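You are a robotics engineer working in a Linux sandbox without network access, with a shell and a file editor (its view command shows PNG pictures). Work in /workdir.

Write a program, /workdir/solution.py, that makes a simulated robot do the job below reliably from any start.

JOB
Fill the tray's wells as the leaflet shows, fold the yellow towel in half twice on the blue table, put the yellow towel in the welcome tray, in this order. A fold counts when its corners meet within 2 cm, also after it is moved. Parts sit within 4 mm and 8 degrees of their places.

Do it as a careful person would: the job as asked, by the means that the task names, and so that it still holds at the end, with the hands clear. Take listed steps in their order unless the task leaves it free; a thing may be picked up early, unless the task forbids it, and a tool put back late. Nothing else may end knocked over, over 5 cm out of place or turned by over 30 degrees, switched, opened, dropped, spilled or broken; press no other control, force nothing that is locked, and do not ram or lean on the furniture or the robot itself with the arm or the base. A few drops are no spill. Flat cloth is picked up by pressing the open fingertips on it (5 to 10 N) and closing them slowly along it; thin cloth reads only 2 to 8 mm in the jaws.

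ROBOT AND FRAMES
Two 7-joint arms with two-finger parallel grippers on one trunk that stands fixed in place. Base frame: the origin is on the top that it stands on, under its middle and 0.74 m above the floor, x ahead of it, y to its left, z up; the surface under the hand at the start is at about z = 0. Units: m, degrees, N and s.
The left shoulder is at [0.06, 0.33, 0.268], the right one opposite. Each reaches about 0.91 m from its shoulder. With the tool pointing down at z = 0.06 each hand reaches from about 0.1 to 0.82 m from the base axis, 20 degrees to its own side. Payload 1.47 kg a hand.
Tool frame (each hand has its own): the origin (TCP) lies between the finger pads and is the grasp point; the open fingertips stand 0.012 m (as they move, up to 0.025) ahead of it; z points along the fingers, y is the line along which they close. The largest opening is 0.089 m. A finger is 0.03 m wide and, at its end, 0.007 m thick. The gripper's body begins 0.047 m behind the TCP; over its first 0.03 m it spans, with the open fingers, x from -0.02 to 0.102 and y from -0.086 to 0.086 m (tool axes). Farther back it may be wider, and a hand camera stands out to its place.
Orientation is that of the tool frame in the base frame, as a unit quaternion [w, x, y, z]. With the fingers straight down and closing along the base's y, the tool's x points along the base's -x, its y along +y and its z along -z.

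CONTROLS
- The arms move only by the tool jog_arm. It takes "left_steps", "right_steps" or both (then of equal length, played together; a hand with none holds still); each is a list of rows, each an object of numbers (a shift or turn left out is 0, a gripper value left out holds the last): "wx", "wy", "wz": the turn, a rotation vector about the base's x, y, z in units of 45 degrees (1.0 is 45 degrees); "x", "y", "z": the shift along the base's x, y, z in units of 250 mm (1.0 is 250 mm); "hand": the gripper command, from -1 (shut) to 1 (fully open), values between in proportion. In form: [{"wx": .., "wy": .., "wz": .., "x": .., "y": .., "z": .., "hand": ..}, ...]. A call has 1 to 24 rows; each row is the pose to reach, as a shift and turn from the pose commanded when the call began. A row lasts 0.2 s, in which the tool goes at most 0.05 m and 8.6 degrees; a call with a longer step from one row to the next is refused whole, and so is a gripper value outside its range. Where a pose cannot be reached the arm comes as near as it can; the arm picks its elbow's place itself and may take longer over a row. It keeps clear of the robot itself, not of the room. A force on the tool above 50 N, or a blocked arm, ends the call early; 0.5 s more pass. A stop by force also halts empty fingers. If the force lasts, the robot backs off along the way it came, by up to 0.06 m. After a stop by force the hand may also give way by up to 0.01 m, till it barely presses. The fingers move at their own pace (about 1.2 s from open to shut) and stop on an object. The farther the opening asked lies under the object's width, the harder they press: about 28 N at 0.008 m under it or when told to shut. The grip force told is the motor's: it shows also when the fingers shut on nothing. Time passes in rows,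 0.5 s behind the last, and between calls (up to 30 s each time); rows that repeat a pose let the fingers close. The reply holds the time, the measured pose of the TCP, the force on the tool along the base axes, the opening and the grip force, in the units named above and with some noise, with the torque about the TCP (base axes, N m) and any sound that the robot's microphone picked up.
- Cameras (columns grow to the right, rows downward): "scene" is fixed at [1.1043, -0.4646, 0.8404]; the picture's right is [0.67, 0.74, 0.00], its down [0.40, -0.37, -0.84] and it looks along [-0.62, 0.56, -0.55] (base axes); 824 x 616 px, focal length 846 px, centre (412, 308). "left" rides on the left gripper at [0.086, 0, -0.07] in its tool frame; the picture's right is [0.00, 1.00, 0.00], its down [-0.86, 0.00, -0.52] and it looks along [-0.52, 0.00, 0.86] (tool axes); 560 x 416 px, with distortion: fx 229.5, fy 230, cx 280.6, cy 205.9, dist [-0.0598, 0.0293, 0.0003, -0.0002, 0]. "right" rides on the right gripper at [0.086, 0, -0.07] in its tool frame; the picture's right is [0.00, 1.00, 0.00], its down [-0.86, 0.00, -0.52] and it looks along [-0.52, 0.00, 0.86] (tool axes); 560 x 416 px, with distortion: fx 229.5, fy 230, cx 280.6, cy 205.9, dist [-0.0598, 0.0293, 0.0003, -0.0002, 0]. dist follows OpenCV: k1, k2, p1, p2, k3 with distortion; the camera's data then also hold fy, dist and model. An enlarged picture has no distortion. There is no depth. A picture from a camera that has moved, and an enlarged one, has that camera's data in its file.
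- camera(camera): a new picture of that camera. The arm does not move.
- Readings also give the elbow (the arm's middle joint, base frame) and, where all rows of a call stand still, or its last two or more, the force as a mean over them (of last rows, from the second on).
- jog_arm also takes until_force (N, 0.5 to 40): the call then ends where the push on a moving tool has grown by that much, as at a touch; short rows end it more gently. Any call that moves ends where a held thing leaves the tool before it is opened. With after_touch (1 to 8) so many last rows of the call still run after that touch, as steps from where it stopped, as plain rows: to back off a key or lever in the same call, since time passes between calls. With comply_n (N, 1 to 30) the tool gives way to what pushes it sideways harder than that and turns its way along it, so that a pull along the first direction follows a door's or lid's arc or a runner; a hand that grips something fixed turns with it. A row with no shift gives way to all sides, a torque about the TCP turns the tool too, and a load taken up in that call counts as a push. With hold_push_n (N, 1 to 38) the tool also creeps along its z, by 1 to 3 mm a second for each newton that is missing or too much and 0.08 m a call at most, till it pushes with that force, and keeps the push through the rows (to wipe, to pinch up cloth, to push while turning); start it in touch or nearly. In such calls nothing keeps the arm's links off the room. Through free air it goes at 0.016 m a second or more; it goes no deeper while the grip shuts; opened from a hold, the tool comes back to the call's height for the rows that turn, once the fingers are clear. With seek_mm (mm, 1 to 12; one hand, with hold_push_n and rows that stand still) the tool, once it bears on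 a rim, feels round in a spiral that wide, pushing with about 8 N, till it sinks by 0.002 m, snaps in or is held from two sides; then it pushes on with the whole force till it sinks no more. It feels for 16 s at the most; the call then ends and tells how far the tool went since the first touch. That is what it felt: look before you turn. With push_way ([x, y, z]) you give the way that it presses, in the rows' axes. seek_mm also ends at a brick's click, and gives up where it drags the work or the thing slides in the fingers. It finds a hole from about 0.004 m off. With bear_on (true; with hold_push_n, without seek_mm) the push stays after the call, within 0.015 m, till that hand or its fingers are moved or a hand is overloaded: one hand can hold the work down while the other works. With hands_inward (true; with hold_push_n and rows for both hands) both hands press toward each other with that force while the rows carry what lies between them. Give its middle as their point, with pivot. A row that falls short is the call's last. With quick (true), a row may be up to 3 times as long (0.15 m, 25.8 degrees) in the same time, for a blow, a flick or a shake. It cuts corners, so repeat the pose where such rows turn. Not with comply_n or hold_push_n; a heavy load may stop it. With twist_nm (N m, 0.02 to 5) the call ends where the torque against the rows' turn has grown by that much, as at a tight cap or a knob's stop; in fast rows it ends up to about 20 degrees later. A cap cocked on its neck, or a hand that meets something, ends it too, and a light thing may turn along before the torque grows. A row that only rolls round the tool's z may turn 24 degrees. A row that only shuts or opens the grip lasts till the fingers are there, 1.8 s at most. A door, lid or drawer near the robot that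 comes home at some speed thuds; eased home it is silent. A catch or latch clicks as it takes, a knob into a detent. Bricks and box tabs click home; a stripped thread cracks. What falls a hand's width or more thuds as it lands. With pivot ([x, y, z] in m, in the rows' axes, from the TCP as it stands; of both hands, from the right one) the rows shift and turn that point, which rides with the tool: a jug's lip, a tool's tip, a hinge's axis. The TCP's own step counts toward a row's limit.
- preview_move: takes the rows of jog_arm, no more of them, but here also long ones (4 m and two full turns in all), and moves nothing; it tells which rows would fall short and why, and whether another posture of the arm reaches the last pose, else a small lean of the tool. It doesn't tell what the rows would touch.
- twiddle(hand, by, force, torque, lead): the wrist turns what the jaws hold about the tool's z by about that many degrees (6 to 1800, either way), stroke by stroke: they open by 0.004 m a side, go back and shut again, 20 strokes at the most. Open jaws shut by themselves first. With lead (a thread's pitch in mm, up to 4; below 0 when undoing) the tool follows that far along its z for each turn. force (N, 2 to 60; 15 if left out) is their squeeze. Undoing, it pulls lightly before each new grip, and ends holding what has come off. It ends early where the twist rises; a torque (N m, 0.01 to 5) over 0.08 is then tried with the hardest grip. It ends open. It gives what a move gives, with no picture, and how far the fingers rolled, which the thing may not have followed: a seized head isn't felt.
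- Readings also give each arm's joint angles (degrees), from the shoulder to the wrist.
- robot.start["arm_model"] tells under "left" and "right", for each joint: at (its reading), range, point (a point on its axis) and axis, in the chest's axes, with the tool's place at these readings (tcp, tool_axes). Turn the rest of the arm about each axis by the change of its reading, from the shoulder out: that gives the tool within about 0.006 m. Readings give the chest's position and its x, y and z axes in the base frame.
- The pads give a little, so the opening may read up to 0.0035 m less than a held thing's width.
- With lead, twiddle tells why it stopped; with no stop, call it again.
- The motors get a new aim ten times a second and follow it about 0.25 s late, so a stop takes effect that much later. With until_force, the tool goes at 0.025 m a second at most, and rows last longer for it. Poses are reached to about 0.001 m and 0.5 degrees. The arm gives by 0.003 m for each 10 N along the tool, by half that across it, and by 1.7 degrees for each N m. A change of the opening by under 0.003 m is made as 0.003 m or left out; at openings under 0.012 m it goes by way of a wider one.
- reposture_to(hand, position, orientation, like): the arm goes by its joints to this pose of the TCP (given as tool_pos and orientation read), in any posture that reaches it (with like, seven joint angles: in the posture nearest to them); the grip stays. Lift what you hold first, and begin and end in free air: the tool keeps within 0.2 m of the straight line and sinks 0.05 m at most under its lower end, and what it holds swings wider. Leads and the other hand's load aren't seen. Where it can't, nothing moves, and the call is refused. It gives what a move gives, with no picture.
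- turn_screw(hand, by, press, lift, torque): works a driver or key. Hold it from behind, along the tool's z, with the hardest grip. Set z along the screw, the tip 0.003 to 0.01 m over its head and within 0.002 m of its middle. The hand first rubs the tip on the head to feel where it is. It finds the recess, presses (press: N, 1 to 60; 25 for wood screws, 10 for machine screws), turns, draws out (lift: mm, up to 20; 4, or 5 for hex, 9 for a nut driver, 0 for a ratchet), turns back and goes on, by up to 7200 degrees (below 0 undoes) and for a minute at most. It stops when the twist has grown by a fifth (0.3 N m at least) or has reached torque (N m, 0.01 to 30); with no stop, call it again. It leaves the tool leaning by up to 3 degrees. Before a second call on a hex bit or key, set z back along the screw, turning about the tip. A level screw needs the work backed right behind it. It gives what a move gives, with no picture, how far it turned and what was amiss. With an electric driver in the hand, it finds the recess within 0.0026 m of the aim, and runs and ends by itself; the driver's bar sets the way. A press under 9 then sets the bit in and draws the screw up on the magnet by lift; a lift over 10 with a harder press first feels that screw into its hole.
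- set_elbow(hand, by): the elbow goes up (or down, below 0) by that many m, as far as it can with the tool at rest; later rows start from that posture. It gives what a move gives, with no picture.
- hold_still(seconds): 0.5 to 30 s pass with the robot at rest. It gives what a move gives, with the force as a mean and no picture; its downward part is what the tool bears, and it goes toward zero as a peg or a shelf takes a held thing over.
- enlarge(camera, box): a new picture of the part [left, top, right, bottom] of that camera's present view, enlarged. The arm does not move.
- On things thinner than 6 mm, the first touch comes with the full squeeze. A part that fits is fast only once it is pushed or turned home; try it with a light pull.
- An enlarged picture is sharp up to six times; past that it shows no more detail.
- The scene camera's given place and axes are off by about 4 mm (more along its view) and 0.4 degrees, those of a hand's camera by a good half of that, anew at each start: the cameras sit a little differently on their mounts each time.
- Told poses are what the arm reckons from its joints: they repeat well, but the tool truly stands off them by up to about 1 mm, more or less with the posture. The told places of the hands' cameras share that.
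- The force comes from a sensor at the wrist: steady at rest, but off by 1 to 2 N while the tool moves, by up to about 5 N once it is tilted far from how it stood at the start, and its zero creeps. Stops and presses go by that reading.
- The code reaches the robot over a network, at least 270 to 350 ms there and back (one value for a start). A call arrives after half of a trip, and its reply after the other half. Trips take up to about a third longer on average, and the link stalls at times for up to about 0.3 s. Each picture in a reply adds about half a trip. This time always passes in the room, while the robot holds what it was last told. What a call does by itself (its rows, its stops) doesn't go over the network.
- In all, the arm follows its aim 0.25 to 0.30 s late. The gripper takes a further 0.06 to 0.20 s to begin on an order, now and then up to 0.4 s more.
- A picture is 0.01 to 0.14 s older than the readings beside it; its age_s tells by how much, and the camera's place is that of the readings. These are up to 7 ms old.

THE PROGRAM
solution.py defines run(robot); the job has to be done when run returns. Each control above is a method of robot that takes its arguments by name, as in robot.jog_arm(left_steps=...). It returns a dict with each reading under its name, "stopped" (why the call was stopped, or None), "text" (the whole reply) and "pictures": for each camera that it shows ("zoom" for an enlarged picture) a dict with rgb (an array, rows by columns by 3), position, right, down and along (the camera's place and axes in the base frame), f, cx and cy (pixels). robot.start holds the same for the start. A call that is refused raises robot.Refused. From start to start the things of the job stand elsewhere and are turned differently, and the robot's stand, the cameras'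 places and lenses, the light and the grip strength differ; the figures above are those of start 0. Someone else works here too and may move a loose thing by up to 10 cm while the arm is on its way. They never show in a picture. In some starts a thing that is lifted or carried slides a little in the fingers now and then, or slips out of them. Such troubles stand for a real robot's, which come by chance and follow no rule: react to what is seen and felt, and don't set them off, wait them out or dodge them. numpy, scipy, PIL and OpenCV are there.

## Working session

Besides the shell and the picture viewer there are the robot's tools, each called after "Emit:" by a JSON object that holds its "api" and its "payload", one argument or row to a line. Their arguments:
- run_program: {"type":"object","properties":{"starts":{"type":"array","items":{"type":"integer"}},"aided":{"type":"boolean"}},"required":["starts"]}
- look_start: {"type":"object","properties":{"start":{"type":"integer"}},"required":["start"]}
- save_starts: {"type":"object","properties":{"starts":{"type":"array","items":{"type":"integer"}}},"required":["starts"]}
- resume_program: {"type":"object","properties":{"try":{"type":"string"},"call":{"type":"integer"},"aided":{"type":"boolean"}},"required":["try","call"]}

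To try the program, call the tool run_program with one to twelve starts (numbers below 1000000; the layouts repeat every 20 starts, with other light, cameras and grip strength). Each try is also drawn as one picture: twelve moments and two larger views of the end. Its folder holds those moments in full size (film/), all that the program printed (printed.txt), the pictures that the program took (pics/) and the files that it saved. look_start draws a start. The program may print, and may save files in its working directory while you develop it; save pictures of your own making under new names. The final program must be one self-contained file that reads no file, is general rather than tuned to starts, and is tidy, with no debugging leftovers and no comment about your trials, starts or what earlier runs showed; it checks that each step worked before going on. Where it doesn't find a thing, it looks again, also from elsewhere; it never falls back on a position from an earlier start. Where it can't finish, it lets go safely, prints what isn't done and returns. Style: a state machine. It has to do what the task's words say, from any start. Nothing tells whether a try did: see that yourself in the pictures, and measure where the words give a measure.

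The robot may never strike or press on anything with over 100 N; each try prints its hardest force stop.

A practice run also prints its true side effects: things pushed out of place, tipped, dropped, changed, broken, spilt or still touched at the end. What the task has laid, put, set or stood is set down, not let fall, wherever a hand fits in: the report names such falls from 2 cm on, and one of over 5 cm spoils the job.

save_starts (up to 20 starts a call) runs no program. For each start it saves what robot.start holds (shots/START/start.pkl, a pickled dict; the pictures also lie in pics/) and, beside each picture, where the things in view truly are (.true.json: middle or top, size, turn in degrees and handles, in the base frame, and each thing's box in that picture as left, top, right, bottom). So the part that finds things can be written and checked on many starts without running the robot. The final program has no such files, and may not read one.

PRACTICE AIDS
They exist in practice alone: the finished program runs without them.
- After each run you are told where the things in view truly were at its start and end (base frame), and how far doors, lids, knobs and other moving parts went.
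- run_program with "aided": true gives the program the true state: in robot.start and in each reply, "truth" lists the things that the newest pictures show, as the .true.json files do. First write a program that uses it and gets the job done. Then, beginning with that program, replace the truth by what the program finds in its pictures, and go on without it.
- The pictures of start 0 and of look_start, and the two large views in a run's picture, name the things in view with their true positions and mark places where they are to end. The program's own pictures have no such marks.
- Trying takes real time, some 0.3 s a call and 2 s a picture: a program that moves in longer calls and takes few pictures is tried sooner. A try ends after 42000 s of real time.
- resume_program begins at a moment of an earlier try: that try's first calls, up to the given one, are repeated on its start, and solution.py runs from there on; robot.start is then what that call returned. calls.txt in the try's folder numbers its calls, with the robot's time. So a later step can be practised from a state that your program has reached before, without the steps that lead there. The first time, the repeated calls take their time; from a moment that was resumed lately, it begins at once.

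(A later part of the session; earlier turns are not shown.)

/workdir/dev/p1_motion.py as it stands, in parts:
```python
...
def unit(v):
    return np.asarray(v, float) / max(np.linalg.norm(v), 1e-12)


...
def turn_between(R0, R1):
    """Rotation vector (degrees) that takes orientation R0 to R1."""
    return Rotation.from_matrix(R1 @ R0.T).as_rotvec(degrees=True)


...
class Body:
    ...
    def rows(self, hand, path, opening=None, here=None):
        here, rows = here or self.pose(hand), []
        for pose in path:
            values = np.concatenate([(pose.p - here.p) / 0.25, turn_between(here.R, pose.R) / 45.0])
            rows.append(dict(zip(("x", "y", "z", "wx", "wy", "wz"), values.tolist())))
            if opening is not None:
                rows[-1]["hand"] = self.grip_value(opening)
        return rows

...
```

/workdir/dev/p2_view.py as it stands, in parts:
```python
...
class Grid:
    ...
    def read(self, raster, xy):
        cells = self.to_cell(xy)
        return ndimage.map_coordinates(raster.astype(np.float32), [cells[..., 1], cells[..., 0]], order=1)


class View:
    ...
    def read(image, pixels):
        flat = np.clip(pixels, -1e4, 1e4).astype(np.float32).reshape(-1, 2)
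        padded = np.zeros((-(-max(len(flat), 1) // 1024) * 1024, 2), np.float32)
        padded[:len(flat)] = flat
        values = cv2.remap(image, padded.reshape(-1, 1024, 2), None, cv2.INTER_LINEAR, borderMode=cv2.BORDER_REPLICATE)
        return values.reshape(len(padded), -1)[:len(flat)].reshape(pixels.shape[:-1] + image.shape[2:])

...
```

```bash
cd /workdir/dev; sed -n 260,520p p6_parts.py
```

```text
        for hand, pose in places:
            view = scene.look_from(hand, pose)
            if view is None:
                continue
            found, merit = find_part(part, [view], TABLE_SPOTS[np.linalg.norm(TABLE_SPOTS - at(pose.p, 0.0), axis=1) < 0.5], True)
            if merit > 1.4 * SURE and self.confirm(part, found, view):
                return State.CHOOSE
            if 0.5 * SURE < merit <= 1.4 * SURE:
                doubtful.append((merit, found, view))
        for _, found, view in sorted(doubtful, key=lambda entry: -entry[0])[:3]:
            if self.confirm(part, found, view):
                return State.CHOOSE
        if self.tries[part, "search"] > 1 and part is scene.empty()[0]:
            raise GiveUp(f"the {part.name} was not found")
        return State.CHOOSE

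    def confirm(self, part, pose, first_view):
        """Takes a closer look at what may be the part. True if it is."""
        scene, middle = self.scene, placed(pose, part.middle)
        hand = "left" if middle[1] > 0.0 else "right"
        outward = azimuth(hand, middle)
        for yaw, ahead in ((outward + 40.0, 0.04), (outward - 40.0, 0.04), (outward, 0.13)):
            view = scene.look_from(hand, Pose(at(middle[:2] + ahead * direction(yaw), 0.2), downward(yaw, -10.0)))
            if view:
                found, merit = find_part(part, [first_view, view], spots_around(middle, (0.1, 0.1), 0.006), True)
                if merit > SURE:
                    scene.places[part], self.second_views[part] = found, view
                return merit > SURE
        return False

    def come_over_part(self, tool):
        """Goes over the part, if possible in a posture that lasts for the whole carry."""
        carry = self.carry
        if carry.direct:
            try:
                return self.body.travel({carry.hand: carry_path(carry.hand, tool, compose(carry.goal, carry.hold))},
                                        open_for(carry.width))
            except OutOfReach:
                pass
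        return self.body.travel({carry.hand: pick_path(tool)}, open_for(carry.width))

    def take_part(self):
        body, scene = self.body, self.scene
        part, hand, hold, width = self.carry[:4]
        planned = scene.places[part]
        scene.park(OTHER[hand])
        self.failed.append((hand, compose(planned, hold)))
        self.come_over_part(compose(planned, hold))
        view = scene.look(hand)
        pose = scene.find_again(part, [view] if is_upright(planned) else [view, self.second_views.get(part, view)])
        if pose is None:
            self.failed.pop()
            return self.lose(part)
        scene.places[part] = pose
        tool = compose(pose, hold)
        crowded = scene.neighbours_moved(view, pose, part) and hand_room(tool, open_for(width), scene.pillars(part)) < 0.002
        if crowded or apart(pose, planned) > 0.015 or np.linalg.norm(turn_between(pose.R, planned.R)) > 20:
            self.failed.pop()
            return State.CHOOSE

        tool = raised(tool, max(0.0, 0.002 - tip_height(tool)))
        body.move({hand: raised(tool, CLEAR_HEIGHT - 0.015 - tip_height(tool))})
        if body.move({hand: tool}, until_force=6) and body.pose(hand).p[2] > tool.p[2] + 0.005:
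            raise Setback(f"the fingers met something over the {part.name}")
        body.grip([hand], width - 0.006)
        if not -0.0047 < body.opening(hand) - width < 0.004:
            raise Setback(f"the jaws did not close on the {part.name}")
        self.holding = True
        self.failed.pop()
        self.carry = self.carry._replace(hold=compose(inverse(pose), body.pose(hand)))
        self.least_hang = self.carry.hold.p[2]
        self.lose(part)
        body.jog({hand: line(tool, raised(tool, 0.03), 0.0075) + line(raised(tool, 0.03), over(tool, 0.0), 0.025)})
        self.check_grip()
        return State.SEAT if self.carry.into_well else State.SET_DOWN

    def still_holds(self):
        return self.holding and self.body.opening(self.carry.hand) > self.carry.width - 0.0052

    def check_grip(self):
        if not self.still_holds():
            raise Setback(f"the {self.carry.part.name} is no longer in the jaws")

    def held_pose(self):
        return compose(self.body.pose(self.carry.hand), inverse(self.carry.hold))

    def see_hold(self, felt=False):
        """A new picture from the carrying hand; it tells how the part now sits in the jaws."""
        part, hand = self.carry[:2]
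        self.check_grip()
        view, tool = self.scene.look(hand), self.body.pose(hand)
        pose = part_in_hand(part, view, tool, self.carry.hold, felt)
        if pose is not None:
            self.carry = self.carry._replace(hold=compose(inverse(pose), tool))
        return view

    def highest_foot(self):
        """How high the held part's foot can be at most, since it can only have slid down."""
        return self.body.pose(self.carry.hand).p[2] - self.least_hang

    def lower_part(self, goal, above):
        """Lowers the held part from this height over a pose till it touches."""
        hand, tool = self.carry.hand, compose(goal, self.carry.hold)
        try:
            self.body.move({hand: raised(tool, above)}, step=0.02)
            self.body.move({hand: raised(tool, -0.012)}, until_force=3)
        except OutOfReach:
            self.failed.append((hand, tool))
            raise
        self.check_grip()

    def let_go(self, spare):
        body, hand = self.body, self.carry.hand
        body.grip([hand], min(self.carry.width + spare, FULL_OPENING))
        self.holding = False
        tool = body.pose(hand)
        body.move({hand: over(tool, tip_height(tool))}, step=0.025)

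    def other_well_goal(self):
        """A pose in the well for the part as it is held now, or None."""
        part, hand, hold, width = self.carry[:4]
        goals = well_goals(part, self.scene.tray, hold, width, self.scene.pillars(part))
        return next((goal for goal in goals if not self.shunned(hand, compose(goal, hold))
                     and self.body.can_do(hand, set_path(compose(goal, hold)))), None)

    def come_over_well(self):
        """Takes the held part over its well, wherever the tray now is. False if that cannot be done."""
        body, scene = self.body, self.scene
        part, hand = self.carry[:2]
        planned_for, goal = scene.tray, self.carry.goal
        for _ in range(5):
            if goal is None or apart(scene.tray, planned_for) > 0.015:
                planned_for, goal = scene.tray, self.other_well_goal()
                if goal is None:
                    return False
            try:
                body.travel({hand: set_path(compose(goal, self.carry.hold))})
            except OutOfReach:
                self.failed.append((hand, compose(goal, self.carry.hold)))
                goal = None
                continue
            view = self.see_hold()
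            if not (scene.see_tray(view, [(part, self.held_pose())]) or scene.seek_tray(lambda: [(part, self.held_pose())])):
                return False
            if apart(scene.tray, planned_for) <= 0.015 and apart(self.held_pose(), goal) < 0.04:
                self.carry = self.carry._replace(goal=compose(scene.tray, compose(inverse(planned_for), goal)))
                return True
        return False

    def aim_at_well(self, spin, felt):
        """Where the held part has to go, from one picture of both it and its well; None if the well is not seen there."""
        scene, part = self.scene, self.carry.part
        view = self.see_hold(felt)
        in_the_way = [(part, self.held_pose()), *scene.in_wells()]
        tray, support = tray_by_wells(view, scene.tray, scene.empty()[:2], in_the_way, 0.003)
        if support < 0.45:
            return None
        scene.tray = levelled(tray)
        return compose(tray, spin)

    def seat_part(self):
        body, scene = self.body, self.scene
        part, hand = self.carry[:2]
        depth = WELL_TOP - TRAY_FLOOR
        if not self.come_over_well():
            return State.SET_DOWN
        goal, spin = self.carry.goal, compose(inverse(scene.tray), self.carry.goal)
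        if hand_room(compose(goal, self.carry.hold), self.carry.width + 0.012, scene.pillars(part)) < -0.002:
            return State.SET_DOWN
        body.move({hand: raised(compose(goal, self.carry.hold), depth + 0.015)}, step=0.025)
        on_rim = False
        for attempt in range(4):
            aim = self.aim_at_well(spin, felt=on_rim)
            if aim is None and self.tries[part, "well"] < 2:
                self.tries[part, "well"] += 1
                body.move({hand: over(body.pose(hand), self.held_pose().p[2])})
                return State.SEAT
            goal = aim or goal
            self.lower_part(goal, depth + 0.012)
            foot = self.held_pose().p[2]
            on_rim = -0.005 < self.highest_foot() - WELL_TOP < 0.02
            if on_rim:
                felt = raised(self.held_pose(), WELL_TOP - foot)
                self.carry = self.carry._replace(hold=compose(inverse(felt), body.pose(hand)))
                if attempt > 0:
                    body.call("jog_arm", **{hand + "_steps": [{"z": 0.0}] * 3}, hold_push_n=8, seek_mm=4, push_way=[0, 0, -1])
            elif TRAY_FLOOR + 0.004 < foot < WELL_TOP:
                body.move({hand: body.shifted(hand, (TRAY_FLOOR - foot - 0.004) * UP)}, until_force=7)
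            foot = self.held_pose().p[2]
            if self.highest_foot() < WELL_TOP - 0.006 and foot < TRAY_FLOOR + 0.012:
                self.check_grip()
                self.let_go(0.012)
                scene.seated.append(part)
                if well_shows(part, scene.look(hand), scene.tray) != "part":
                    self.verify([part])
                return State.CHOOSE
            body.move({hand: body.shifted(hand, (WELL_TOP + 0.015 - foot) * UP)}, step=0.02)
        body.move({hand: over(body.pose(hand), self.held_pose().p[2])})
        return State.SET_DOWN

    def verify(self, parts):
        """Parts that were felt to sink into their wells are searched for again if a well shows empty."""
        for part, shown in self.scene.inspect_wells(parts).items():
            if shown == "nothing":
                self.scene.seated.remove(part)
                self.lost_at[part] = seat(part, self.scene.tray)

    def set_part_down(self):
        """Stands the held part on a free place of the table."""
        body, scene = self.body, self.scene
        part, hand = self.carry[:2]
        goal = None if self.carry.into_well else self.carry.goal
        for _ in range(3):
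            if goal is None:
                goals = table_goals(self.carry.hold, hand, scene.pillars(part))
                goal = next((goal for goal in goals if body.can_do(hand, set_path(compose(goal, self.carry.hold)))), None)
                if goal is None:
                    raise Setback(f"there is no place to stand the {part.name}")
            body.travel({hand: set_path(compose(goal, self.carry.hold))})
            moved = scene.neighbours_moved(self.see_hold(), goal, part)
            if not moved or pillar_gaps(goal.p, scene.pillars(part)) > 0.06:
                break
            goal = None
        else:
            raise Setback(f"the place for the {part.name} is not free")
        self.lower_part(goal, 0.025)
        if self.held_pose().p[2] > 0.02:
            raise Setback(f"the {part.name} met something over the table")
        scene.places[part] = levelled(self.held_pose())
        self.let_go(SPARE_OPENING)
        return State.CHOOSE

    def check_wells(self):
        if not self.scene.seek_tray():
            raise GiveUp("the tray was not found again")
        self.verify(PARTS)
        return State.CHOOSE if self.scene.empty() else State.VIEW_TOWEL

    def recover(self):
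        """After a setback: a part that is still held is stood on the table; else the hand lets go and rises."""
        body = self.body
        body.call("hold_still", seconds=0.5)
        if self.carry is None:
            return State.CHOOSE if self.scene.tray else State.SURVEY
        part, hand = self.carry[:2]
        if self.still_holds():
            self.tries[part, "stuck"] += 1
            if self.tries[part, "stuck"] <= 3:
                body.move({hand: over(body.pose(hand), min(self.held_pose().p[2], CLEAR_HEIGHT))})
                self.carry = self.carry._replace(into_well=True)
                return State.SET_DOWN
            body.move({hand: body.shifted(hand, -self.held_pose().p[2] * UP)}, until_force=3)
        if self.holding:
            self.lost_at[part] = self.held_pose()
        if self.holding or tip_height(body.pose(hand)) < CLEAR_HEIGHT - 0.02:
            body.grip([hand], open_for(self.carry.width))
            self.holding = False
            body.move({hand: over(body.pose(hand), min(tip_height(body.pose(hand)), CLEAR_HEIGHT - 0.02))})
            self.lose(part)
        return State.CHOOSE
```

```bash
cd /workdir/dev; cat t45.py t54.py t55.py; cat mock.py | head -80
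```

```text
from mock import *
import sys,io,contextlib
import p7_towel
p7_towel.TUNE.update(eval('dict(%s)'%sys.argv[1]))
for n in (eval(sys.argv[2]) if len(sys.argv)>2 else range(20)):
    m,job=mock(n); T=job.towel; c=T.centre; out=[]
    m.rect=(standing([0.375,c,0],90),np.array([0.25,0.078]),0.006); st=State.CHECK_STRIP; buf=io.StringIO()
    with contextlib.redirect_stdout(buf):
      for k in range(8):
        m.log=[]; nxt=job.step(st); out.append(st.name[:9]+':'+''.join(m.log).replace('j',''))
        if st is State.SECOND_FOLD and nxt is State.CHECK_PACKET: m.rect=(standing([0.375,c+0.125,0],90),np.array([0.129,0.082]),0.012)
        st=nxt
        if st in(State.DONE,State.VIEW_TOWEL): break
    print(n,(m.tray.p[:2]*100).round().astype(int),round(heading(m.tray.R[:,0])),' '.join(out[1:]),st.name,m.minz,[l for l in buf.getvalue().split('\n') if l[:4].isupper()])
from t48 import *
def cases(runs=(('044',(20,21,23,26,28,29)),('037',(0,2,4,7,10,13)))):
    for run,ss in runs:
        for s in ss:
            for st,fs in pics_by_state(run,s):
                if st in('CHECK_STRIP','CHECK_PACKET'):
                    for i,f in enumerate(fs):
                        if 'zoom' in f and i and tool_of(view_of(fs[i-1])).p[2]<0.13: yield run,s,st,fs[i-1],f
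if __name__=='__main__':
    ims=[]
    for run,s,st,f,z in cases():
        v=view_of(f); C=np.array(thing(f,'towel')['own_corners']); d=np.linalg.norm(C-v.position,axis=1); c=C[d<d.min()+0.06]
        D=np.linalg.norm(c[:,None,:2]-c[:,:2],axis=2).max()*1000
        if st=='CHECK_STRIP' and D<13: continue
        im=cv2.resize(cv2.imread(z),(280,210),interpolation=cv2.INTER_AREA); cv2.putText(im,f"{run[1:]}s{s} {st[6:9]} {D:.0f}",(3,14),0,0.5,(0,0,255),1,cv2.LINE_AA); ims.append(im)
    show(ims,6)
from mock import *
import p7_towel
for n,end,mid in ((0,1,(0.372,0.135)),(1,-1,(0.372,0.13)),(3,-1,(0.372,0.13))):
    p7_towel.TUNE['end']=end
    m,job=mock(n); T=job.towel; B=job.body; job.scene.park('right'); job.scene.park('left')
    T.packet=Rectangle(np.array(mid),np.array([0.,1.]),0.256,0.17,1.); plan=T.stowing_plan(); way=way_in('left',whole_carry(*plan)); arm=B.arm('left')
    q=arm.good_postures(way,B.joints('left'))[:1]; idx=np.unique(np.linspace(0,len(way)-1,24).round().astype(int)); print(n,len(way))
    for k,P in enumerate(way):
        q,_=arm.solve(q,P)
        if k in idx[13:]:
            c,r,pts=arm.balls(q); g=pillar_gaps(c[0],GUARDS)-r
            print('  row',list(idx).index(k)+1,P.p.round(2),round(heading(P.R[:,0])),'turn',turn_between(way[0].R,P.R).round(),'q',q[0].round(),'mg %.3f'%arm.margin(q)[0],'guard %.3f ball %d'%(g[:16].min(),g[:16].argmin()))
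"""kinematic mock robot with synthetic pictures of a flat rectangle"""
from t31 import *
class Mock:
    class Refused(Exception): pass
    def __init__(s,n):
        s.start=pickle.load(open(f'/workdir/shots/{n}/start.pkl','rb')); s.state={k:v for k,v in s.start.items() if k!='pictures'}
        s.b=Body(s); s.q={h:s.b.joints(h) for h in HANDS}; s.o=dict.fromkeys(HANDS,0.089); s.rect=None; s.tray=tray_of(n); s.log=[]; s.minz=[]; s.held=0.006; s.sync()
    def pose(s,h):
        _,_,p,R=s.b.arms[h].forward(s.q[h][None]); return Pose(p[0],R[0])
    def sync(s,stopped=None):
        for h in HANDS:
            P=s.pose(h); x,y,z,w=Rotation.from_matrix(P.R).as_quat()
            s.state={**s.state,h+'_tool_pos':P.p.tolist(),h+'_orientation':[w,x,y,z],h+'_joint angles':s.q[h].tolist(),h+'_opening':max(s.o[h],s.held),'stopped':stopped,'text':'','pictures':{}}
        return s.state
    def jog_arm(s,**k):
        stopped=None
        for h in HANDS:
            rows=k.get(h+'_steps')
            if not rows: continue
            if len(rows)>24: raise s.Refused('rows')
            P=last=s.pose(h)
            for r in rows:
                T=Pose(P.p+0.25*np.array([r.get(c,0) for c in 'xyz']),turn(45*np.array([r.get('w'+c,0) for c in 'xyz']))@P.R)
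                if np.linalg.norm(T.p-last.p)>0.05 or np.linalg.norm(turn_between(T.R,last.R))>8.6: raise s.Refused('step')
                last=T
                if 'until_force' in k and (T.p[2]<0.03 or T.p[1]*SIDE[h]>0.2 and T.p[2]>0.3): stopped='as was asked'; break
                s.q[h]=s.b.arms[h].solve(s.q[h][None],T,3)[0][0]
                if 'hand' in r: s.o[h]=(r['hand']+1)/2*0.089
        s.log.append('j'); return s.sync(stopped)
    def preview_move(s,**k): return {'text':'ok'}
    def hold_still(s,**k): return s.sync()
    def reposture_to(s,hand,position,orientation,like):
        q=np.linspace(s.q[hand],like,17); s.minz.append(round(float(s.b.arms[hand].forward(q)[2][:,2].min()),2)); s.q[hand]=np.array(like); s.log.append('R'); return s.sync()
    def camera(s,camera):
        pic=dict(s.start['pictures'][camera]); P=s.pose(camera); A=np.array([[0,1,0],[-0.857,0,-0.515],[-0.515,0,0.857]])@P.R.T
        pic.update(position=placed(P,CAMERA_IN_TOOL),right=A[0],down=A[1],along=A[2]); v=View(pic)
        px=np.stack(np.meshgrid(np.arange(560),np.arange(416)),-1); im=np.zeros((416,560,3),np.uint8); im[:]=(108,131,151)
        w=v.on_level(px,0.024); l=(w-s.tray.p)@s.tray.R; im[(np.abs(l[...,:2])<TRAY_HALF).all(-1)]=(150,110,65)
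        if s.rect:
            pose,half,z=s.rect; l=(v.on_level(px,z)-pose.p)@pose.R; im[(np.abs(l[...,:2])<half).all(-1)]=(220,190,60)
        return {**s.sync(),'pictures':{camera:{**pic,'rgb':im}}}
def mock(n):
    m=Mock(n); job=Job(m,m.start); job.body.state=m.state; job.scene.tray=m.tray; job.scene.seated=list(PARTS); job.stage=job.towel
    for h in HANDS: job.scene.mounts[h]=np.zeros(6)
    return m,job
```

```bash
cd /workdir/dev; cp p1_motion.py bak/p1_motion_d.py; cp p5_outline.py bak/p5_outline_d.py; cp p7_towel.py bak/p7_towel_d.py; cat t48.py | head -30; python3 t54.py; ls -la ../view/a.jpg
```

```text
from t44 import *
from t31 import tray_of
def pics_by_state(run,s):
    d=f'/workdir/runs/{run}_start{s}'; fs=sorted([f for f in glob.glob(d+'/pics/*.png') if not os.path.basename(f).startswith('000')],key=lambda f:int(os.path.basename(f).split('_')[0])); k=-1; out=[]
    for l in open(d+'/log.txt'):
        w=l.split()
        if w[0]=='#': out.append((w[1],[]))
        if len(w)>2 and w[2] in('camera','enlarge') and 'REFUSED' not in l:
            k+=1
            if out and k<len(fs): out[-1][1].append(fs[k])
    return out
if __name__=='__main__':
  ims=[]
  for s in eval(sys.argv[2]):
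    for st,fs in pics_by_state(sys.argv[1],s):
        if st=='FIRST_FOLD' and len(fs)>=4:
            fl,fr=fs[-2:]; C=np.array(thing(fr,'towel')['own_corners']); lo=C[np.argsort(C[:,2])[:2]]; lo=lo[np.argsort(-lo[:,1])]
            o=Outline([view_of(fl,mounts_for(s)),view_of(fr)],Grid((0.45,lo[:,1].mean()),(0.18,0.66),0.001),0.003)
            L,R=o.corner_near(lo[0,:2],0.07),o.corner_near(lo[1,:2],0.07); P=o.points[o.between(R,L)][4:-4]
            res=P[:,0]-np.polyval(np.polyfit(P[:,1],P[:,0],2),P[:,1])
            print(s,(lo*1000).round().astype(int).tolist(),(L.p*1000).round(),(R.p*1000).round(),round(L.quality,2),round(R.quality,2),'res %.1f'%(1000*np.abs(res).max()),'bend %.0f'%np.abs(o.bends[o.between(R,L)][12:-12]).max(),o.real[o.between(R,L)].mean().round(2), 'contrast',np.percentile(o.grid.read(o.contrast,P[10:-10,None]-np.array([[d,0] for d in np.arange(0.012,0.06,0.004)])),[50,95]).round(1))
-rw-r--r-- 1 agent agent 154056 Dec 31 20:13 ../view/a.jpg
```

View /workdir/view/a.jpg

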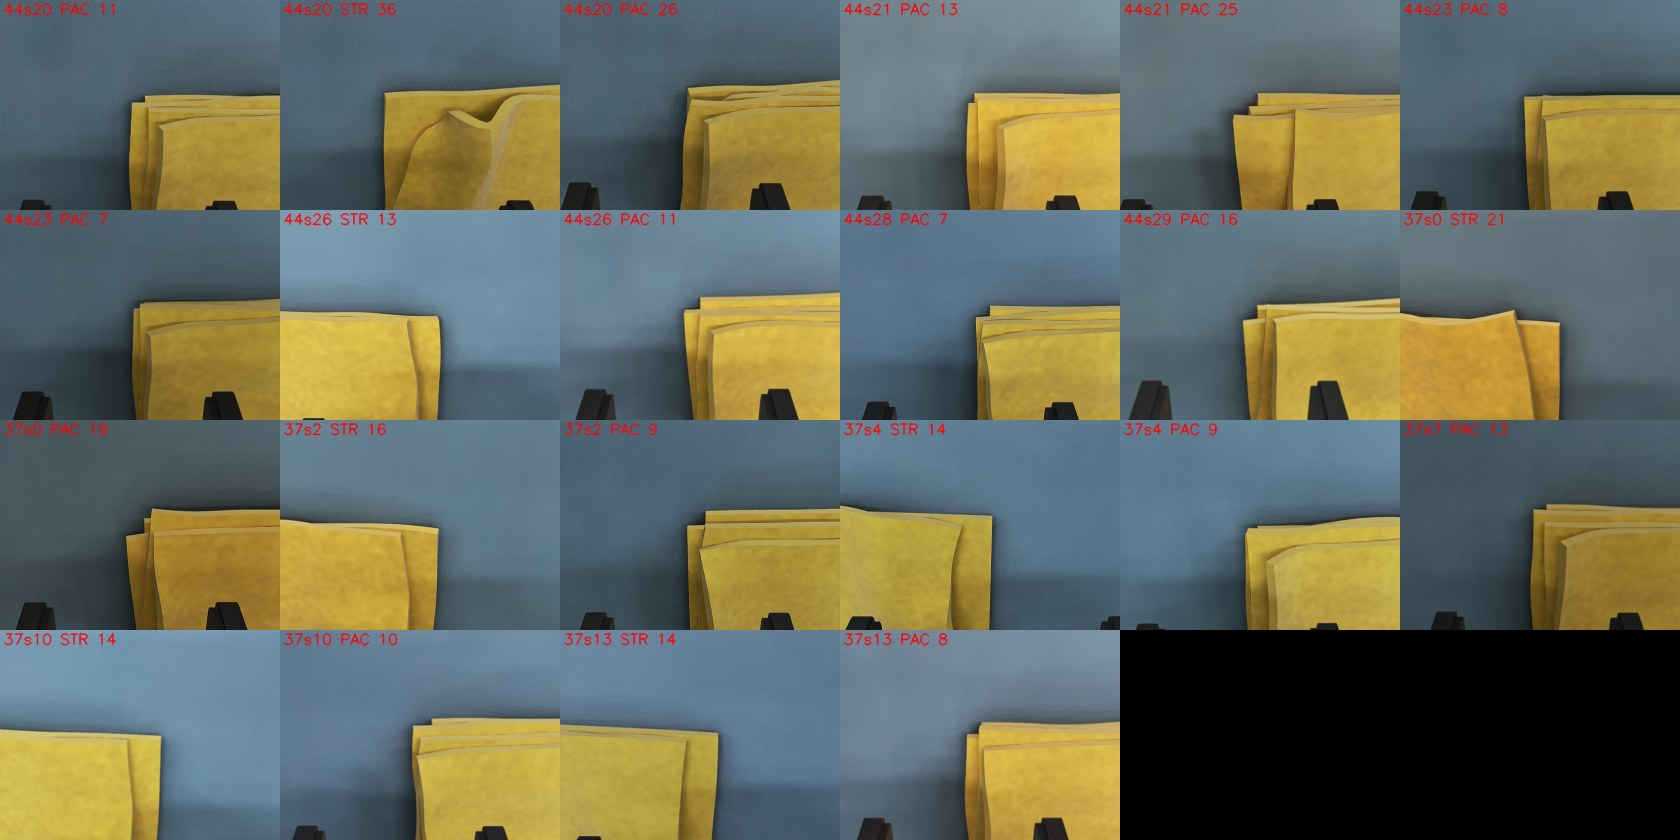

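```bash
cd /workdir/dev; cat x23.py x24.py | cut -c1-260; ls ../runs | tr '\n' ' ' | sed 's/_start/s/g' | cut -c1-1500; for r in 038 039 040 041 042 043; do for d in ../runs/${r}_*; do echo "== $d"; cut -c1-220 $d/printed.txt | head -12; done; done
```

```text
from go import *
def run(robot):
    n=start_no(); b=Body(robot); rng=np.random.default_rng(n); hand=HANDS[n%2]; out=[]; t0=time.time(); sg=SIDE[hand]
    b.travel({OTHER[hand]:[PARKED[OTHER[hand]]]},0.06)
    while time.time()-t0<700:
        kind=rng.choice(['own','own','other','post'])
        if kind=='own': c=SHOULDER[hand]; az=sg*rng.uniform(-60,70); p=c+0.42*direction(az)
        elif kind=='other': c=SHOULDER[OTHER[hand]]; p=np.array([0.33,-sg*0.1])
        else: c=np.array([0.0,0.0]); p=np.array([0.38,sg*0.05])
        P=Pose(at(p,0.24),downward(azimuth(hand,p)+rng.uniform(-150,150)))
        G=b.arm(hand).postures(P)
        if not len(G): continue
        try: b.reposture(hand,G[rng.integers(len(G))])
        except Setback as e: print(e); continue
        here=b.pose(hand)
        if np.linalg.norm(here.p-P.p)>0.02: continue
        for _ in range(22):
            a=heading(p-c)+rng.uniform(-35,35); z=rng.choice([0.06,0.06,0.1,0.14,0.18])
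            R=downward(heading(here.R[:,0])+rng.uniform(-60,60),rng.choice([0,0,0,-12,12,-24,24,36,-36,45,-45]))
            A=Pose(at(c+0.34*direction(a),z),R); B=Pose(at(c+0.07*direction(a),z),R)
            path=line(here,A,rows=7)+line(A,B,rows=17)
            if b.arm(hand).trace(b.joints(hand)[None],path[:7])[1][0]<-0.02: continue
            r=b.call('preview_move',**{hand+'_steps':b.rows(hand,path)})
            out.append(dict(hand=hand,kind=kind,q=b.joints(hand),qo=b.joints(OTHER[hand]),here=tuple(here),path=[tuple(x) for x in path],text=r['text'],opening=b.opening(hand)))
        pickle.dump(out,open('probe.pkl','wb'))
    print(len(out))
from go import *
def nxt_params():
    L=open('/workdir/dev/queue.txt').read().strip().split('\n'); open('/workdir/dev/queue.txt','w').write('\n'.join(L[1:])+'\n'); print(L[0]); return eval('dict(%s)'%L[0])
def stepwise(s,T):
    def follow(stations):
        for st in stations:
            T.body.jog({h:[p] for h,p in st.items()},step=0.04)
            s.zoom(np.array(s.last['left_tool_pos'])-[0,0,0.03],0.13)
        T.cloth.check(stations[0])
    T.cloth.follow=follow
def run(robot):
    p7_towel.TUNE.update(nxt_params())
    s,job=resumed(robot); T=job.towel
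    C=np.array(s.thing('towel')['own_corners'])[:,:2].mean(0)
    T.packet=Rectangle(C-[0.08,0.125],np.array([0.,1.]),0.257,0.165,1.0)
    stepwise(s,T)
    drive(s,job,State.CHECK_PACKET,stop=(State.CHECK_STOWED,State.VIEW_TOWEL),limit=3)
    print(cstr(s))
002s1 003s1 004s1 005s1 006s1 007s13 007s16 007s3 007s7 008s1 009s1 010s1 011s0 011s10 011s11 011s12 011s14 011s17 011s2 011s4 011s5 011s6 011s8 011s9 012s3 012s7 013s1 014s1 015s1 016s1 017s1 018s1 019s1 020s1 021s1 022s1 023s1 024s1 025s1 026s1 027s1 028s1 029s1 030s1 030s13 030s15 030s16 030s18 030s19 030s3 030s7 031s1 032s1 033s1 034s1 035s1 036s1 037s0 037s10 037s12 037s13 037s2 037s3 037s4 037s5 037s6 037s7 037s8 037s9 038s0 038s1 038s2 038s3 038s4 038s5 039s13 040s13 041s13 042s13 043s13 044s20 044s21 044s23 044s26 044s28 044s29 
== ../runs/038_start0
232
== ../runs/038_start1
231
== ../runs/038_start2
234
== ../runs/038_start3
267
== ../runs/038_start4
231
== ../runs/038_start5
245
== ../runs/039_start13
lean=-45,off=0.0
packet: 0.257 by 0.168, fill 0.92
8 CPAC SPREAD 8 0,0,3 -3,7,8 3,1,12 -3,0,21 >STOW
end CHECK_STOWED call 48 t 522 real 772
o0.25
== ../runs/040_start13
S=0.1,opening=0.085,off=0.028
packet: 0.257 by 0.168, fill 0.92
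took 0.0188 [(34, 25, -20), (48, 24, -36), (46, 31, -30), (47, 17, -25)]
hang 0.018 [(35, 22, -23), (39, 12, -64), (47, 15, -53), (48, 11, -30)]
laid 0.018 [(36, 22, -22), (39, 9, -61), (48, 14, -52), (49, 10, -29)]
SPREAD 25 0,0,3 16,18,3 24,8,13 19,11,25 312
== ../runs/041_start13
S=0.08,opening=0.088,step=0.008,closed=0.022,off=0.035
packet: 0.257 by 0.168, fill 0.92
took 0.014 [(34, -4, 40), (31, 12, -30), (32, 5, -20), (41, 11, 2)]
hang 0.0132 [(34, -5, 40), (25, 9, -46), (32, 5, -21), (41, 12, 1)]
laid 0.0132 [(33, -4, 41), (25, 9, -46), (32, 5, -20), (41, 12, 1)]
SPREAD 13 0,0,3 3,-13,4 10,-2,10 6,-3,31 356
== ../runs/042_start13
S=0.086,opening=0.078,closed=0.02,off=0.035,back=0.089,depth=0.004,land=((0.005,0.06,-35),(0.0,0.022,-35),(0.0,0.022,0))
packet: 0.257 by 0.169, fill 0.91
before D8 -2,-2,21 1,-2,3 -2,5,8 4,-1,12
hang 0.0159 [(31, 11, -10), (32, 12, -46), (37, 11, -39), (38, 13, -23)]
laid 0.0149 [(31, 9, -9), (33, 20, -44), (36, 14, -38), (37, 13, -23)]
after D14 0,-5,27 -4,7,3 1,2,5 4,-4,16 510
== ../runs/043_start13
S=0.1,opening=0.085,closed=0.02,off=0.01,end=-1,back=0.089,depth=0.004
packet: 0.257 by 0.169, fill 0.91
before D8 -2,-2,21 1,-2,3 -2,5,8 4,-1,12
hang 0.0192 [(58, 21, -169), (47, -24, -199), (50, -13, -194), (48, 10, -183)]
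laid 0.0192 [(58, 146, -42), (56, 140, -62), (58, 153, -56), (51, 152, -50)]
after D13 2,-2,23 0,-6,3 2,6,9 -5,2,15 271
```

```bash
cd /workdir/dev; python3 - <<'E'
import re
s=open('p1_motion.py').read()
s=s.replace('''        here, rows = here or self.pose(hand), []
        for pose in path:
            values = np.concatenate([(pose.p - here.p) / 0.25, turn_between(here.R, pose.R) / 45.0])
''','''        here, rows, spin = here or self.pose(hand), [], np.zeros(3)
        for pose in path:
            short = turn_between(here.R, pose.R)
            spin = min((short, short - 360.0 * unit(short)), key=lambda way: np.linalg.norm(way - spin))
            values = np.concatenate([(pose.p - here.p) / 0.25, spin / 45.0])
''')
open('p1_motion.py','w').write(s)
E
cat t53.py | head -40; cat p4_plan.py | sed -n 1,60p; sed -n 1,95p p3_things.py
```

```text
from t47 import *
for s,ks in ((20,(3,)),(21,(2,4)),(23,(2,)),(26,(3,)),(28,(3,))):
    L=overviews('044',s)
    for k in ks:
        fl,fr=L[k]; o=Outline([view_of(fl,mounts_for(s)),view_of(fr)]); C=np.array(thing(fr,'towel')['own_corners']); r=[]
        for l,rr in itertools.permutations(o.corners,2):
            span,along=np.linalg.norm(l.p-rr.p),unit(l.p-rr.p); inf=((l.p-o.points)@left_of(along)).max()
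            cr=max(l.quality*(-l.sides[0]@along>0.9),rr.quality*(rr.sides[1]@along>0.9))
            if span>0.38 and along[1]>0.5 and inf<0.2 and cr>0.5: r.append(f"{label(l.p,C)}{label(rr.p,C)} {span:.2f} e{o.edge_share(l.p,rr.p):.2f} f{inf:.2f}")
        print(s,k,' | '.join(r))
from p3c_find import *
#<
# ----------------------------------------------------------------------------
# Planning how a part is taken and set down
# ----------------------------------------------------------------------------

CLEAR_HEIGHT = 0.115         # what is higher than this passes over all parts
SPARE_OPENING = 0.022

# hold: the tool's pose in the part's frame; width: the part's in the jaws; goal: the pose where it is set down;
# direct: whether the arm can keep one posture all the way
Carry = namedtuple("Carry", "part hand hold width goal into_well direct")


def finger_balls(opening):
    levels = [(tip_reach(opening) - 0.006, 0.004, 0.006), (0.002, 0.006, 0.007), (-0.016, 0.01, 0.01), (-0.036, 0.02, 0.014)]
    return np.array([[x * (0.015 - radius), side * (opening / 2 + out), z, radius]
                     for z, out, radius in levels for side in (-1, 1) for x in (-1, 1)])


def hand_room(tool, opening, pillars):
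    """The least gap between the hand and the pillars or the furniture."""
    balls = np.vstack([finger_balls(opening), HAND_BALLS])
    points = placed(tool, balls[:, :3])
    gaps = np.minimum(pillar_gaps(points, pillars), furniture_gaps(points + 0.012 * UP))
    return float((gaps - balls[:, 3]).min())


def open_for(width):
    return min(width + SPARE_OPENING, 0.085)


def over(tool, lowest):
    """The tool raised so far that a point now at the height `lowest` is clear of all parts."""
    return raised(tool, CLEAR_HEIGHT - lowest)


def tip_height(tool):
    return placed(tool, [[-0.015, 0.0, 0.025], [0.015, 0.0, 0.025]])[:, 2].min()


def pick_path(tool):
    hover = over(tool, tip_height(tool))
    return [hover] + polyline([hover, tool, over(tool, 0.0)])


def set_path(tool):
    hover = over(tool, 0.0)
    return [hover] + line(hover, tool)


def holds(part, pose, hand, pillars):
    """Ways to take the part where it is, the best first, as (hold, width)."""
    lying = not is_upright(pose)
    floor = placed(pose, part.points)[:, 2].min()
    options = []
    for pitch in (55, -45, 45, 65, -35, 35) if lying else (0, -12, -24, 12, 24, 36, -36):
        for spin in np.arange(0.0, 360.0, min(part.step, 90)):
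            hold = Pose((0.55 * part.height if lying else part.grip_height) * UP, downward(spin, pitch))
            tool = compose(pose, hold)
from p2_view import *
#<
# ----------------------------------------------------------------------------
# The parts and the tray
# ----------------------------------------------------------------------------

TRAY_HALF = np.array([0.15, 0.16])
TRAY_RIM, WELL_TOP, TRAY_FLOOR = 0.034, 0.030, 0.006
WELL_ROW = -0.104            # the wells' x in the tray's frame
BED_MIDDLE = 0.038           # the x of the towel's compartment


def lathe(profile):
    """Points of a body turned about z, from its (radius, z) profile in mm."""
    circle = direction(np.arange(0.0, 360.0, 7.5)).T
    return np.array([[*(radius * c), z] for radius, z in profile for c in circle]) / 1000


def bottle(radius, shoulder, neck, top, colour, cap_colour):
    """A bottle's body and cap, from its measures in mm."""
    body = [(radius, 0.0), (radius, shoulder), (0.7 * radius + 2.9, 0.4 * shoulder + 0.6 * neck), (9.6, neck)]
    return [(lathe(body), colour), (lathe([(9.1, neck), (9.1, top - 0.7), (8.4, top)]), cap_colour)]


def rounded_box(size, radius):
    """Points of a box with rounded edges that stands on z = 0, from its size in mm."""
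    ways = np.array([unit(way) for way in itertools.product((0, 1, 2), repeat=3) if any(way)])
    corner = np.array(size) / 2 - radius + radius * ways
    points = np.vstack([corner * signs for signs in itertools.product((-1, 1), repeat=3)])
    return (points + [0, 0, size[2] / 2]) / 1000


class Part:
    """A part's shape (convex pieces with their colours) and its well. Its origin is under its foot."""

    def __init__(self, name, pieces, grip_height, well_y, well_half, step):
        self.name, self.pieces, self.grip_height = name, pieces, grip_height
        self.well, self.well_half = np.array([WELL_ROW, well_y]), np.array(well_half)
        self.step = step         # it looks alike when turned by multiples of this angle
        self.points = np.vstack([points for points, _ in pieces])
        self.half = self.points.max(0)[:2]
        self.height = self.points[:, 2].max()
        self.is_round = step < 90
        self.middle = self.height / 2 * UP
        self.skin, self.normals, self.paints = self.sample_skin()

    def sample_skin(self):
        """Points all over the surface, their normals and the colours that each may have."""
        ways = Rotation.random(90, random_state=1).apply(UP) * [*self.half, self.height / 2]
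        faces = ConvexHull(self.points).equations
        along = ways @ faces[:, :3].T
        reach = np.where(along > 1e-9, -(faces[:, 3] + faces[:, :3] @ self.middle) / np.maximum(along, 1e-9), np.inf)
        skin, normals = self.middle + 0.9 * reach.min(1)[:, None] * ways, faces[reach.argmin(1), :3]
        (body, colour), (_, top_colour) = self.pieces[0], self.pieces[-1]
        paints = []
        for point, normal in zip(skin, normals):
            level = point[2] / body[:, 2].max()
            if level > 1 or normal[2] > 0.9:
                paints.append((top_colour,))
                point[:2] *= 0.75 if level > 1 else 1.0
            elif len(self.pieces) == 1 and abs(normal[1]) > 0.9 and level > 0.42 and abs(point[0]) < 0.018:
                paints.append(("label",))
            else:
                paints.append((colour, "label") if top_colour in ("white", "brown") and level > 0.35 else (colour,))
        return skin, normals, paints

    def width(self, across):
        return float(np.ptp(self.points @ across))

    def pillars(self, pose):
        """Upright cylinders that cover the part at this pose."""
        radius, spare = self.half[1], self.half[0] - self.half[1]
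        spots = placed(pose, [[x, 0.0, z] for x in {-spare, 0.0, spare} for z in np.linspace(0.1, 0.9, 4) * self.height])
        top = placed(pose, self.points)[:, 2].max()
        return np.array([[x, y, radius + 0.001, top] for x, y, _ in spots])


# In the leaflet's order.
PARTS = [
    Part("tumbler", [(lathe([(27.4, 0), (28.1, 84.6)]), "blue"), (lathe([(25.7, 84.7)]), "hollow")],
         0.062, 0.1156, (0.0285, 0.0285), 15),
    Part("shampoo", bottle(15.4, 53.4, 61.0, 77.2, "green", "white"), 0.054, 0.0487, (0.0165, 0.0165), 15),
    Part("gel", bottle(14.1, 60.6, 67.8, 84.2, "orange", "white"), 0.056, -0.0043, (0.0152, 0.0152), 15),
    Part("lotion", bottle(13.1, 67.5, 74.6, 91.2, "white", "brown"), 0.060, -0.0553, (0.014, 0.014), 15),
    Part("soap", [(rounded_box((48.4, 18.9, 61.3), 2.8), "pink")], 0.055, -0.1099, (0.0256, 0.0106), 180),
]


def seat(part, tray, spin=0.0):
    """The part's pose in its well."""
    return compose(tray, standing(at(part.well, TRAY_FLOOR), spin))


def is_upright(pose):
    return pose.R[2, 2] > 0.95
```

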